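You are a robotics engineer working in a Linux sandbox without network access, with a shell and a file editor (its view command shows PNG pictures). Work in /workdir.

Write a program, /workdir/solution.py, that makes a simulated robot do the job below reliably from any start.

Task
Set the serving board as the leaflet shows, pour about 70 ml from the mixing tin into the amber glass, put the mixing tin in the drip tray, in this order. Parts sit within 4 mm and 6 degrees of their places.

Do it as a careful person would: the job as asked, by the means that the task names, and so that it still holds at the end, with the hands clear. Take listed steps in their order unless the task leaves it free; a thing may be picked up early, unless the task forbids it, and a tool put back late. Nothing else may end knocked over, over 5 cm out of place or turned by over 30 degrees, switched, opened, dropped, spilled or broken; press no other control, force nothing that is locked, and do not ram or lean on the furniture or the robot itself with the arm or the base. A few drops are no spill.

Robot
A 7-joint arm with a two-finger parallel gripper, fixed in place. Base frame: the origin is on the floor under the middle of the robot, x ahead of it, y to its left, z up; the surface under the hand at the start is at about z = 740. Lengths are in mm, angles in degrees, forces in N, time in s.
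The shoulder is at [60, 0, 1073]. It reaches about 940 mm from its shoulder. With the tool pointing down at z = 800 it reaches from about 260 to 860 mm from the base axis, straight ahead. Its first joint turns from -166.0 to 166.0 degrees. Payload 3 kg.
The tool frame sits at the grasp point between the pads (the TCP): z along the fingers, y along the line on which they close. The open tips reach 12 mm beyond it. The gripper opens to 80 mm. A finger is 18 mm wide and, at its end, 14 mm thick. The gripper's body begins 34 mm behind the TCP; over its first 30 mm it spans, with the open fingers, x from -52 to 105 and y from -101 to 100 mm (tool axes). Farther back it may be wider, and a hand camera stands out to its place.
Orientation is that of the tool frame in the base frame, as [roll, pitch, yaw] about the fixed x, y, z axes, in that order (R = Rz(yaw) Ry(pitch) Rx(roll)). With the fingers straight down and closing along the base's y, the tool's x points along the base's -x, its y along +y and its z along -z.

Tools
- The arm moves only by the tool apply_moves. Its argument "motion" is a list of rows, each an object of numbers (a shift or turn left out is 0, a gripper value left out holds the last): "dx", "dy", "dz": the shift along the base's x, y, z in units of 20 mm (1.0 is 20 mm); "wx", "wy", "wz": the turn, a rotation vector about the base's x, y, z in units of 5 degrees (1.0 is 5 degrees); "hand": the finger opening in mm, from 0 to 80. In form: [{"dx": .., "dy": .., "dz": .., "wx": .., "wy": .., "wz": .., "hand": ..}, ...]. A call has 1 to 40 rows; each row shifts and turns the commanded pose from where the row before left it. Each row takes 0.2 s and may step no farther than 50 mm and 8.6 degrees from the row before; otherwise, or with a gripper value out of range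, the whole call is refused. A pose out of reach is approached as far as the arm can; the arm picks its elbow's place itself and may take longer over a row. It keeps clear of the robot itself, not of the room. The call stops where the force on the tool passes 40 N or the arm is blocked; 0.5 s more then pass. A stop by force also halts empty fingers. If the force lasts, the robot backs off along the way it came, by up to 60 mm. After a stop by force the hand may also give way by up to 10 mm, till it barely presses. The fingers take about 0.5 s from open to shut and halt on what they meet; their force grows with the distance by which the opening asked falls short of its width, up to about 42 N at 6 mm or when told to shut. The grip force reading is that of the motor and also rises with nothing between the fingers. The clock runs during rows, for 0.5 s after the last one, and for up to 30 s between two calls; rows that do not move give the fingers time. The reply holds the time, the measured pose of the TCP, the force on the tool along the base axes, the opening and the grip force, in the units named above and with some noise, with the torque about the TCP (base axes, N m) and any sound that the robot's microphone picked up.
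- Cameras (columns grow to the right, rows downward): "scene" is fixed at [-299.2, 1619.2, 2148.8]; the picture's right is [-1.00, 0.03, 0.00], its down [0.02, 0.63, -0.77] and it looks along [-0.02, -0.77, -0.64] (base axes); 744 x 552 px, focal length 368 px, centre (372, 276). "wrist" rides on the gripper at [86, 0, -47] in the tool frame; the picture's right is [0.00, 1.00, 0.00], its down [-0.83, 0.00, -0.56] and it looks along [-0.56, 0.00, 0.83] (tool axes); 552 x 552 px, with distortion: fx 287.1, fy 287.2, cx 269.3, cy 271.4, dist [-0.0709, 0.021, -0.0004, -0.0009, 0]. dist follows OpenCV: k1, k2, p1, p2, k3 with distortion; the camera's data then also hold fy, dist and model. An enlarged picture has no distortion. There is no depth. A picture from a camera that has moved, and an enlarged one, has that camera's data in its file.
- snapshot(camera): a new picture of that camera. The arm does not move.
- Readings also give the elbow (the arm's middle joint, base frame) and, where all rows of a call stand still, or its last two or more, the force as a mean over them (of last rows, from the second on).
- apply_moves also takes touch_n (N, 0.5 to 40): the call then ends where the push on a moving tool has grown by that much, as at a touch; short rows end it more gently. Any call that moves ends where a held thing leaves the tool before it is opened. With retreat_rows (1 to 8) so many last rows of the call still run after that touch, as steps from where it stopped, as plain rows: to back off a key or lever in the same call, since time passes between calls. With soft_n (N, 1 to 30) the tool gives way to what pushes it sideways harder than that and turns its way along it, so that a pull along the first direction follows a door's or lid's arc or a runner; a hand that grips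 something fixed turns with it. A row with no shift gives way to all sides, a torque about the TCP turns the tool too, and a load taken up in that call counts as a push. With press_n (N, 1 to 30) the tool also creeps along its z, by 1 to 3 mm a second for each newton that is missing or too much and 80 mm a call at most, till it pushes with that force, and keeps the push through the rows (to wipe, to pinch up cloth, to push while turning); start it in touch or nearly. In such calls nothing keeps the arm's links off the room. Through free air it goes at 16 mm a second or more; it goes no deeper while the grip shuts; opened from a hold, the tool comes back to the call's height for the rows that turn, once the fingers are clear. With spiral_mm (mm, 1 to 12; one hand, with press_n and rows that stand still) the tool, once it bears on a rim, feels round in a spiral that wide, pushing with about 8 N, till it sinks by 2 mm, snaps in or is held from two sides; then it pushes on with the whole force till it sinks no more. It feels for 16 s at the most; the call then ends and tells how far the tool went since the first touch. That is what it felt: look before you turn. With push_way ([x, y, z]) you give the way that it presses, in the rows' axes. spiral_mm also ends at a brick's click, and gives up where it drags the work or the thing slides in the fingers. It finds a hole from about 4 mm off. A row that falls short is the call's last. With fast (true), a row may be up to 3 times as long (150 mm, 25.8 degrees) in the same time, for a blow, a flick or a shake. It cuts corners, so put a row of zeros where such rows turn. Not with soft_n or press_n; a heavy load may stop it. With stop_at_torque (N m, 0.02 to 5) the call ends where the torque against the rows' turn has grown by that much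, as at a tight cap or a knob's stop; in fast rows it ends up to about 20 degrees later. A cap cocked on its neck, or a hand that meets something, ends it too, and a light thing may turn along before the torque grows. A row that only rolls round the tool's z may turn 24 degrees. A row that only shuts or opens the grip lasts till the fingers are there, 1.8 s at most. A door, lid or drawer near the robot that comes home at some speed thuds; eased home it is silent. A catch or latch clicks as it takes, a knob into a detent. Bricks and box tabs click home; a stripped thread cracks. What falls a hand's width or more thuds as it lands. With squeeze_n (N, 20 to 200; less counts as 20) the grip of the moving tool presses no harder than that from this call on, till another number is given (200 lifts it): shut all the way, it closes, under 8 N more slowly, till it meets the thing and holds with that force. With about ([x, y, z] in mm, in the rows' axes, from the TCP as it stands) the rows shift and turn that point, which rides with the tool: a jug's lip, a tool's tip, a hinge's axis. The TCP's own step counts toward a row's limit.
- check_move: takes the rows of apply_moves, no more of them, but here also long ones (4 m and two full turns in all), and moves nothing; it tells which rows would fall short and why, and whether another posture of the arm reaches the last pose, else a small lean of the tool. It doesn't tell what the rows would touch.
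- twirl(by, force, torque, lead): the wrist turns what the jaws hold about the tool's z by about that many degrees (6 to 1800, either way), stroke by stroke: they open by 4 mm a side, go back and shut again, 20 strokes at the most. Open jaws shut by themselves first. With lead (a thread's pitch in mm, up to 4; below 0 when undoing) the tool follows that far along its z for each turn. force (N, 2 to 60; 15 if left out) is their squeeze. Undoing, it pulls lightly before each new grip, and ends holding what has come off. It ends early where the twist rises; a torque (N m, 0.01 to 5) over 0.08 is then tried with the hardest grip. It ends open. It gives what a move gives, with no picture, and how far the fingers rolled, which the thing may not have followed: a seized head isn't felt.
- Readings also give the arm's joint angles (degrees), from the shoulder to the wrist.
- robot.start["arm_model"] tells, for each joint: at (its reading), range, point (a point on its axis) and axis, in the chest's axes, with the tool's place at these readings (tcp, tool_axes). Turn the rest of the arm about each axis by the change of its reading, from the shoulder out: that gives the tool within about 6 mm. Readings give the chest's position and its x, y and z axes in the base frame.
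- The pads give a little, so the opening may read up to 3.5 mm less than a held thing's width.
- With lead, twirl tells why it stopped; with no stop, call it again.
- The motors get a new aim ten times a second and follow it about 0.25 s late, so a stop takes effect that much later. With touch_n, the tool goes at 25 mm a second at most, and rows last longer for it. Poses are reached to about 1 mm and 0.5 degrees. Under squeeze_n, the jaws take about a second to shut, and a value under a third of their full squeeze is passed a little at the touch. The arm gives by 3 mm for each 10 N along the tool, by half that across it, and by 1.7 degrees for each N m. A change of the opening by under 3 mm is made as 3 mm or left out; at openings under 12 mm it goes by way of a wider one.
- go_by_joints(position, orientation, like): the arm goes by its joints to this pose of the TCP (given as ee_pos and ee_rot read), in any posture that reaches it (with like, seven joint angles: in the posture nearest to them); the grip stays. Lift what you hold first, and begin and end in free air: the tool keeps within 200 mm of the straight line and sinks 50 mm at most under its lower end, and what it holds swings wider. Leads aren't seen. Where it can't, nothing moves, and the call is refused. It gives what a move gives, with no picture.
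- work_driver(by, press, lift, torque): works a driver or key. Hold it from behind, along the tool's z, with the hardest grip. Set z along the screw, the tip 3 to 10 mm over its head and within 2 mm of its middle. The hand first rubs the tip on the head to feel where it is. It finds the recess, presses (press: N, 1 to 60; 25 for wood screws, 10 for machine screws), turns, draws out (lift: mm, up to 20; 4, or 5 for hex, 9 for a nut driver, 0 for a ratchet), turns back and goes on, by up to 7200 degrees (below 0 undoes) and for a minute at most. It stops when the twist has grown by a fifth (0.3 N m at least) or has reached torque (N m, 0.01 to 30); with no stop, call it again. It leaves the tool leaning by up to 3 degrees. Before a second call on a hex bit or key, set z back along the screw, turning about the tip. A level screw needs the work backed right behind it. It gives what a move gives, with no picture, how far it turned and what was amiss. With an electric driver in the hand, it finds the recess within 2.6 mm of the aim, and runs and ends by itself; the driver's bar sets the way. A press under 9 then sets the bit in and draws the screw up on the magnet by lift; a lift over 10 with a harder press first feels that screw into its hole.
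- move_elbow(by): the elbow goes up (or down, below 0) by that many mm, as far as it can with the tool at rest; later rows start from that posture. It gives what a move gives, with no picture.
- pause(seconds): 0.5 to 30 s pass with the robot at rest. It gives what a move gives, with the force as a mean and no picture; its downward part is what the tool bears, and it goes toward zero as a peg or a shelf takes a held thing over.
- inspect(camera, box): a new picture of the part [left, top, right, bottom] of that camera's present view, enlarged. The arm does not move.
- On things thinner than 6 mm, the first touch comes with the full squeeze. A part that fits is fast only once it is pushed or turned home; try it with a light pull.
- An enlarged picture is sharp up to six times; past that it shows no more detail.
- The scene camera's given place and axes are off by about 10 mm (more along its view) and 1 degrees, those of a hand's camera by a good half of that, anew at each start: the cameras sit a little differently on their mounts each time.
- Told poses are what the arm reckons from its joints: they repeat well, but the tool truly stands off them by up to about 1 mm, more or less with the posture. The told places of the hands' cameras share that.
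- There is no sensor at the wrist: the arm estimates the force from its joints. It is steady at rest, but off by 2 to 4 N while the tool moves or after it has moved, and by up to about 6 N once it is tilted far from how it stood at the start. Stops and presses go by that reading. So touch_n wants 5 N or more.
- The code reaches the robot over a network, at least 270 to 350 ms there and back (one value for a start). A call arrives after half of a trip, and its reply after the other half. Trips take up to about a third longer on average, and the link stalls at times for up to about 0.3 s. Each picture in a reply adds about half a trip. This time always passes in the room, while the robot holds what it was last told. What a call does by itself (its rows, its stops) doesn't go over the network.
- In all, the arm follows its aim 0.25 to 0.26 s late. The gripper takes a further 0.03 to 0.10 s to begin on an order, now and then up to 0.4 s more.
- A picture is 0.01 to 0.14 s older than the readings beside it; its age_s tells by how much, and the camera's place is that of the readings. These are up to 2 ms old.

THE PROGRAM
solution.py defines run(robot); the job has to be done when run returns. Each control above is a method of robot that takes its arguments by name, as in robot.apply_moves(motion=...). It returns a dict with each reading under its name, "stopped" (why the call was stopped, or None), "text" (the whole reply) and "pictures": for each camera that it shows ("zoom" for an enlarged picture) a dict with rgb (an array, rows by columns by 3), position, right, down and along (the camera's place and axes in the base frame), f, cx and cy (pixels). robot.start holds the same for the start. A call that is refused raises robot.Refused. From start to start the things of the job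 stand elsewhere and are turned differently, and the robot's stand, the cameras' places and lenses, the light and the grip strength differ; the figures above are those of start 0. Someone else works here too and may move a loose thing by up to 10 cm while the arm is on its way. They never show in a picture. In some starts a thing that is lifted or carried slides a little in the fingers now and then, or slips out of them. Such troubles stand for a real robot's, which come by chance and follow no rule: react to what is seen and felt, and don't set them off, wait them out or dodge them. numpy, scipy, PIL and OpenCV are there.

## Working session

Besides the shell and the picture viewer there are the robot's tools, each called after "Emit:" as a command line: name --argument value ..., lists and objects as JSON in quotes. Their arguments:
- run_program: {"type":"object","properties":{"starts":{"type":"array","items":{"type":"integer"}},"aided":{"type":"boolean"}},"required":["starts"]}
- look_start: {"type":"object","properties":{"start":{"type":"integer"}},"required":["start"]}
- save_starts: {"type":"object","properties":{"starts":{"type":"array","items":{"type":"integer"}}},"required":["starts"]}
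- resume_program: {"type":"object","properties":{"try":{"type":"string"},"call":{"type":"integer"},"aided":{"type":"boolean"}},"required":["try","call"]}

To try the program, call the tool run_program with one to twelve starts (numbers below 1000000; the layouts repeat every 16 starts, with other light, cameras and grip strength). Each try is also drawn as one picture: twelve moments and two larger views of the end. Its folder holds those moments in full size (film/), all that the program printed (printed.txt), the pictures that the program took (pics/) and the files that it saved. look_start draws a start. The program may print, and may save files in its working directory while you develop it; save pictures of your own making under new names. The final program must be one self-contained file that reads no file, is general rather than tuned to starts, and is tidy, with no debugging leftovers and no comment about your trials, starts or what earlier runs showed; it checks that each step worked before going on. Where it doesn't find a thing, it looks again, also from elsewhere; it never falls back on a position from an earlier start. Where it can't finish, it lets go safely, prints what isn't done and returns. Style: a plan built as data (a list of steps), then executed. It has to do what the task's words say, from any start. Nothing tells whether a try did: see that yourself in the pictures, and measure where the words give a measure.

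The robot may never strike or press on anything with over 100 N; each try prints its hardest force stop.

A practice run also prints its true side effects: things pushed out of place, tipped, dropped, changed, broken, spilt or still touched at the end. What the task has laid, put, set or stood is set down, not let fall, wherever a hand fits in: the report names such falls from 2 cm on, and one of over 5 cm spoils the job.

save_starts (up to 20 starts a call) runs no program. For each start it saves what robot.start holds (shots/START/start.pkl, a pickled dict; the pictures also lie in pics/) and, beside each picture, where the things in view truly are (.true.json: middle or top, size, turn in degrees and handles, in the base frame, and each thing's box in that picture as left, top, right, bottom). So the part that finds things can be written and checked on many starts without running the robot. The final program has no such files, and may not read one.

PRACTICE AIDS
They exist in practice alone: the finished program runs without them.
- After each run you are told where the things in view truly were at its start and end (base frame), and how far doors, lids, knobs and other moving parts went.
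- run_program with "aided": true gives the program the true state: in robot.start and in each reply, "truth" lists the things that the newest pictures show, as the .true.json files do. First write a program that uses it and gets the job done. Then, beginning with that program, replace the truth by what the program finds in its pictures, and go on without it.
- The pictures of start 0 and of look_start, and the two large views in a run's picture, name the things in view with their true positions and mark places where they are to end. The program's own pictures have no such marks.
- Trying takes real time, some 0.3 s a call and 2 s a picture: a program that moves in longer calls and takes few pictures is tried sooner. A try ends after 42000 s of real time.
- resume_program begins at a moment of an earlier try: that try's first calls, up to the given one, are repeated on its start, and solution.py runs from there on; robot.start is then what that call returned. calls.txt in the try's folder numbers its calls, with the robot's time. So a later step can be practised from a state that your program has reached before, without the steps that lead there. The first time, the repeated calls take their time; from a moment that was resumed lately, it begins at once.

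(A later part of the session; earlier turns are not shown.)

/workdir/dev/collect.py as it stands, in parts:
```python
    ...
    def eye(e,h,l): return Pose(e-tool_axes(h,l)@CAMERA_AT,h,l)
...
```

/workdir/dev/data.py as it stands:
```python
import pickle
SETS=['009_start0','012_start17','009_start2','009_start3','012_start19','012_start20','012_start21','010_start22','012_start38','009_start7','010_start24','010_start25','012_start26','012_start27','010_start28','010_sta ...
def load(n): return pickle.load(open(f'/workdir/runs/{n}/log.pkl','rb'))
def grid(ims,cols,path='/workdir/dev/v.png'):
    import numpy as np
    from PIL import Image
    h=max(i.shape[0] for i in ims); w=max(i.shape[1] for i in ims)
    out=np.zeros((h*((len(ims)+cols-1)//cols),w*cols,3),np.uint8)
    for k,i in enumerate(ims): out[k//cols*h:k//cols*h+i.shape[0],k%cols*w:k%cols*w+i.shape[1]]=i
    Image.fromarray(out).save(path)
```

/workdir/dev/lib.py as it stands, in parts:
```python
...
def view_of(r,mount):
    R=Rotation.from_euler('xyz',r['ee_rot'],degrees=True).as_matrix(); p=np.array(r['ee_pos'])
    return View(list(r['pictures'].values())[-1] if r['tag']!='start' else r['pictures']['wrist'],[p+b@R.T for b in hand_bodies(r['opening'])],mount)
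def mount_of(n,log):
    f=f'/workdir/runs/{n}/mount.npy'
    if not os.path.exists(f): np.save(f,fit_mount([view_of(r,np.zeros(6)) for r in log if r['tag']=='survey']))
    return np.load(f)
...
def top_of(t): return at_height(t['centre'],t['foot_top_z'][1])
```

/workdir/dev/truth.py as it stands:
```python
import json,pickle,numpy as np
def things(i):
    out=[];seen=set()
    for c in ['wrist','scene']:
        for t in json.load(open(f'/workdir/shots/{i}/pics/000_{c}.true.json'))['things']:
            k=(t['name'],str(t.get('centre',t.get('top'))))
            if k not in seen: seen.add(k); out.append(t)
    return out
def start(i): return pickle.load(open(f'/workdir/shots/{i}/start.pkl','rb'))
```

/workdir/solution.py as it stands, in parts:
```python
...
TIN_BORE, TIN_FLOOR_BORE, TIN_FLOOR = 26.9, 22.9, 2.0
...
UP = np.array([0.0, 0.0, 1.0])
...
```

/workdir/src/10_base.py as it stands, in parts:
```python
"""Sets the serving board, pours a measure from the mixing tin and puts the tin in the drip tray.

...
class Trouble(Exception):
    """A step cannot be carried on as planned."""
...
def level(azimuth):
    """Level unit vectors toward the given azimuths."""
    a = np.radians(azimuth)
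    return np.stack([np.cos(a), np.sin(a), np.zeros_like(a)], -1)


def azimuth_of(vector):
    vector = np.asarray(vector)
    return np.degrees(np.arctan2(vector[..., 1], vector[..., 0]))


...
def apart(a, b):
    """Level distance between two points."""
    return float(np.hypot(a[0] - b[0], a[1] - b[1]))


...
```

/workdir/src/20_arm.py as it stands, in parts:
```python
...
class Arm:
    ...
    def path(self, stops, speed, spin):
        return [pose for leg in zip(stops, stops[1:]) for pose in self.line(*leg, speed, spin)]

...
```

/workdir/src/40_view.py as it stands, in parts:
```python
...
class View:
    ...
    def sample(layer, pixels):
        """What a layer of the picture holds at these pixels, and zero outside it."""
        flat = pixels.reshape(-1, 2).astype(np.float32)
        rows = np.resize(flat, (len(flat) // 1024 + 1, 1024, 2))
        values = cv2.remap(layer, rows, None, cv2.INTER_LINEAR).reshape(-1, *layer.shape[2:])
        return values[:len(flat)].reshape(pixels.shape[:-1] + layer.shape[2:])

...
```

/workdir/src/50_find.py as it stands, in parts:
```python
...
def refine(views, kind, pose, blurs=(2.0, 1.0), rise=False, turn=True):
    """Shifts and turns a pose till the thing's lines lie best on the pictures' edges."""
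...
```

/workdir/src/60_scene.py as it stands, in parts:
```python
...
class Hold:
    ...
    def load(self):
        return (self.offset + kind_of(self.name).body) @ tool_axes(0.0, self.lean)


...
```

View /workdir/dev/v.png

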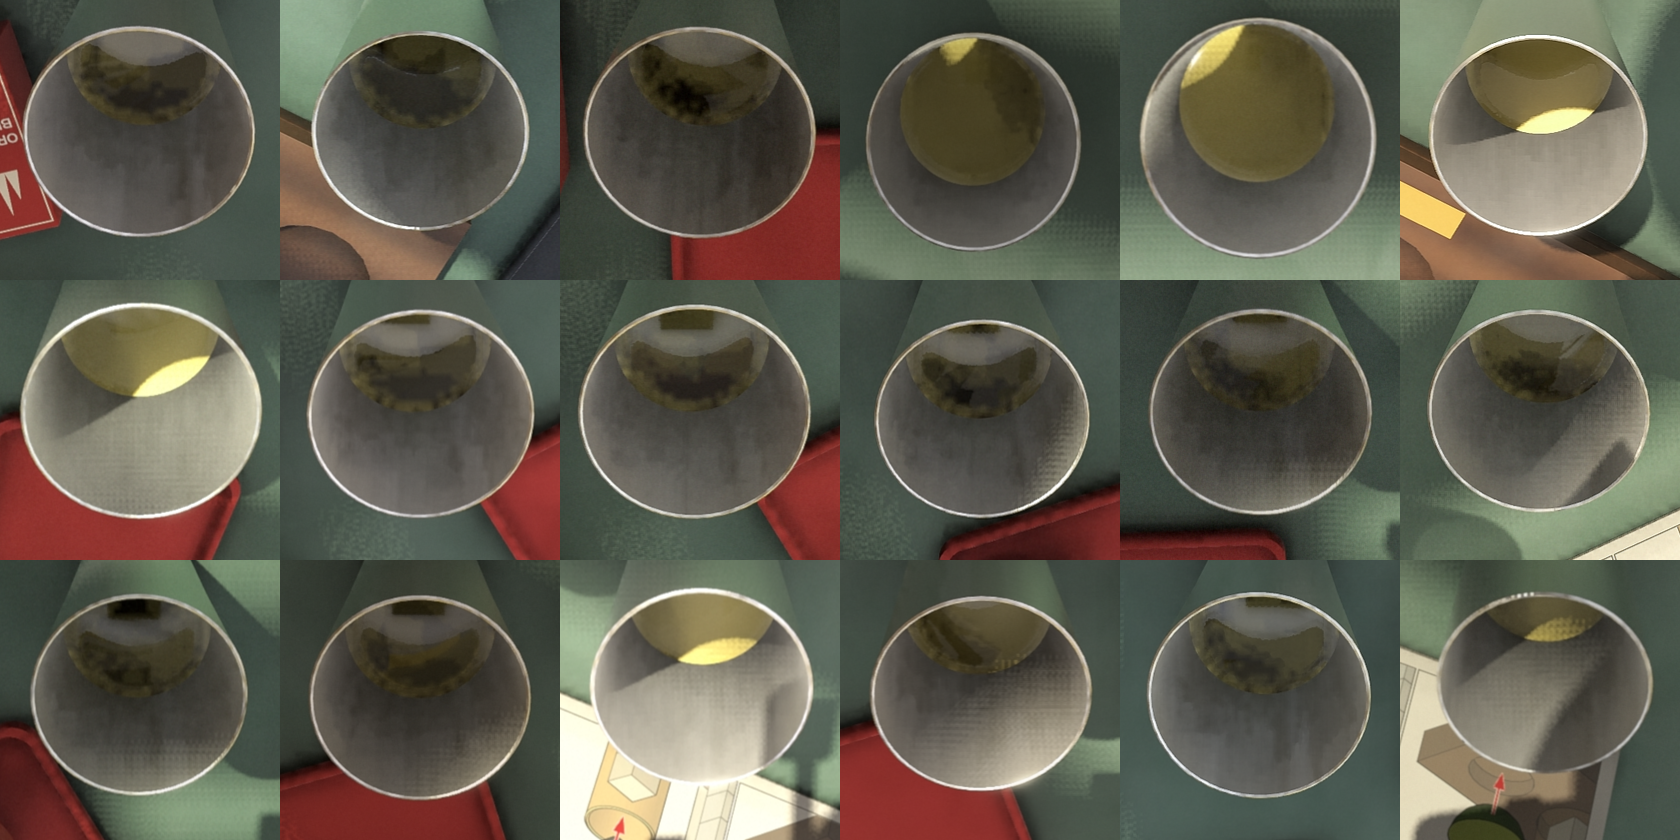

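```bash
cd /workdir && ls src && cat > src/55_liquid.py <<'E'


# ---------------------------------------------------------------------------------------------
# The liquid in the tin
# ---------------------------------------------------------------------------------------------

def tin_bore(depth):
    return TIN_BORE + (TIN_FOOT_BORE - TIN_BORE) * depth / TIN_DEPTH


def volume_below(depth):
    top, foot = tin_bore(depth), TIN_FOOT_BORE
    return np.pi / 3 * (TIN_DEPTH - depth) * (top * top + top * foot + foot * foot) / 1000


def volume_kept(tilt):
    """What the tin can hold when it is tilted this far."""
    depths = np.linspace(0, TIN_DEPTH, 400)
    radii = tin_bore(depths)
    chord = np.clip((TIN_BORE - depths / np.tan(np.radians(tilt))) / radii, -1, 1)
    areas = radii ** 2 * (np.arccos(chord) - chord * np.sqrt(1 - chord ** 2))
    return areas.mean() * TIN_DEPTH / 1000


def tilt_keeping(volume):
    return brentq(lambda tilt: volume_kept(tilt) - np.clip(volume, 2.0, 225.0), 1.0, 90.0)


def volume_seen(view, tin):
    """What the upright tin holds, from where its far wall turns from grey to the liquid's yellow."""
    depths = np.arange(10.0, TIN_DEPTH, 0.1)[:, None, None]
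    arc = level(azimuth_of(tin.top - view.eye) + np.arange(-70.0, 71.0, 2.0))
    pixels = view.pixels(tin.top + tin_bore(depths) * arc - depths * UP)
    red, green, blue = np.moveaxis(view.sample(view.logs, pixels), -1, 0)
    rises = gaussian_filter1d((red + green) / 2 - blue, 10, axis=0, order=1) * 100
    rise = (rises * view.sample(view.clear, pixels)).mean(1)
    if rise.max() < 0.15:
        raise Trouble("the level in the tin cannot be seen")
    return volume_below(depths.flat[rise.argmax()])
E
cat > dev/t1.py <<'E'
import sys; sys.path.insert(0,'/workdir/dev')
from lib import *
import re
src=open('/workdir/src/55_liquid.py').read().replace("    if rise.max() < 0.15:","    global R; R=rise\n    if 0:"); exec(src)
for n in SETS:
    log=load(n); m=mount_of(n,log); o=f'{n:12}'
    for tag in ('wide','far','near'):
        r=[r for r in log if r['tag']=='mixing tin '+tag][0]; v=view_of(r,m); t=[t for t in r['truth'] if t['name']=='mixing tin'][0]
        th=refine([v],KINDS['mixing tin'],np.r_[top_of(t),0,0],(2,1,.5),rise=tag!='wide')
        vol=volume_seen(v,th); k=R.argmax(); rest=np.r_[R[:max(k-50,0)],R[k+50:]]
        o+=f" | {vol:6.1f} peak {R.max():.2f} next {rest.max():.2f} z{th.top[2]:.1f} tilt{np.degrees(np.arctan2(apart(v.eye,th.top),v.eye[2]-th.top[2])):.0f}"
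    print(o)
print([(t,round(volume_kept(t),1)) for t in (30,50,60,66,70,76,80,85,90)],tilt_keeping(106),tilt_keeping(0),tilt_keeping(300))
E
python dev/t1.py
```

```text
10_base.py
20_arm.py
30_room.py
40_view.py
50_find.py
60_scene.py
009_start0   |  104.4 peak 0.35 next 0.06 z865.0 tilt25 |  105.8 peak 0.79 next 0.10 z865.0 tilt25 |  105.8 peak 0.60 next 0.06 z864.4 tilt43
012_start17  |  102.3 peak 0.24 next 0.12 z865.0 tilt24 |  104.0 peak 0.65 next 0.23 z864.0 tilt23 |  104.8 peak 0.57 next 0.05 z865.0 tilt39
009_start2   |  103.6 peak 0.42 next 0.09 z865.0 tilt25 |  105.2 peak 0.79 next 0.22 z864.9 tilt25 |  105.6 peak 0.62 next 0.06 z864.8 tilt43
009_start3   |  104.6 peak 0.24 next 0.17 z865.0 tilt8 |  106.2 peak 0.44 next 0.19 z866.4 tilt8 |  105.2 peak 0.63 next 0.10 z865.5 tilt14
012_start19  |  108.1 peak 0.28 next 0.18 z865.0 tilt9 |  107.5 peak 0.52 next 0.16 z865.0 tilt10 |  106.9 peak 0.73 next 0.08 z863.9 tilt16
012_start20  |  107.1 peak 0.40 next 0.25 z865.0 tilt24 |  106.0 peak 0.66 next 0.20 z864.5 tilt23 |  104.8 peak 0.62 next 0.04 z863.6 tilt38
012_start21  |  106.2 peak 0.44 next 0.16 z865.0 tilt28 |  106.2 peak 0.67 next 0.07 z868.2 tilt28 |  108.7 peak 0.11 next 0.07 z867.4 tilt49
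010_start22  |  104.0 peak 0.28 next 0.07 z865.0 tilt24 |  105.2 peak 0.69 next 0.07 z865.2 tilt24 |  105.8 peak 0.49 next 0.05 z865.0 tilt40
012_start38  |  104.6 peak 0.30 next 0.07 z865.0 tilt23 |  106.0 peak 0.77 next 0.05 z865.8 tilt23 |  106.5 peak 0.70 next 0.06 z865.5 tilt40
009_start7   |  101.7 peak 0.33 next 0.06 z865.0 tilt23 |  104.8 peak 0.77 next 0.05 z865.8 tilt23 |  105.8 peak 0.73 next 0.04 z864.9 tilt37
010_start24  |  103.1 peak 0.32 next 0.09 z865.0 tilt23 |  105.4 peak 0.68 next 0.08 z863.5 tilt23 |  105.0 peak 0.52 next 0.05 z863.8 tilt39
010_start25  |  105.6 peak 0.46 next 0.05 z865.0 tilt26 |  106.0 peak 0.85 next 0.07 z864.5 tilt26 |  105.6 peak 0.42 next 0.07 z864.2 tilt44
012_start26  |  101.3 peak 0.28 next 0.07 z865.0 tilt22 |  105.4 peak 0.64 next 0.04 z864.4 tilt22 |  104.8 peak 0.62 next 0.08 z864.6 tilt37
012_start27  |  100.0 peak 0.35 next 0.08 z865.0 tilt23 |  104.8 peak 0.72 next 0.06 z866.0 tilt23 |  105.4 peak 0.71 next 0.07 z865.8 tilt38
010_start28  |  111.4 peak 0.46 next 0.14 z865.0 tilt31 |  108.3 peak 0.84 next 0.04 z862.1 tilt31 |  119.0 peak 0.10 next 0.00 z863.8 tilt53
010_start29  |  103.4 peak 0.41 next 0.08 z865.0 tilt30 |  105.8 peak 0.83 next 0.07 z866.2 tilt29 |  102.1 peak 0.05 next 0.02 z865.2 tilt49
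010_start30  |  103.6 peak 0.33 next 0.07 z865.0 tilt23 |  105.0 peak 0.66 next 0.05 z865.0 tilt23 |  105.4 peak 0.65 next 0.04 z864.6 tilt39
012_start31  |  108.5 peak 0.40 next 0.03 z865.0 tilt37 |  107.5 peak 0.74 next 0.04 z863.0 tilt37 |  162.4 peak 0.15 next 0.04 z862.1 tilt64
[(30, np.float64(205.5)), (50, np.float64(171.1)), (60, np.float64(142.4)), (66, np.float64(116.5)), (70, np.float64(92.9)), (76, np.float64(54.4)), (80, np.float64(31.0)), (85, np.float64(7.8)), (90, np.float64(0.0))] 67.89310633911592 86.87968473943415 13.75004160159914
```

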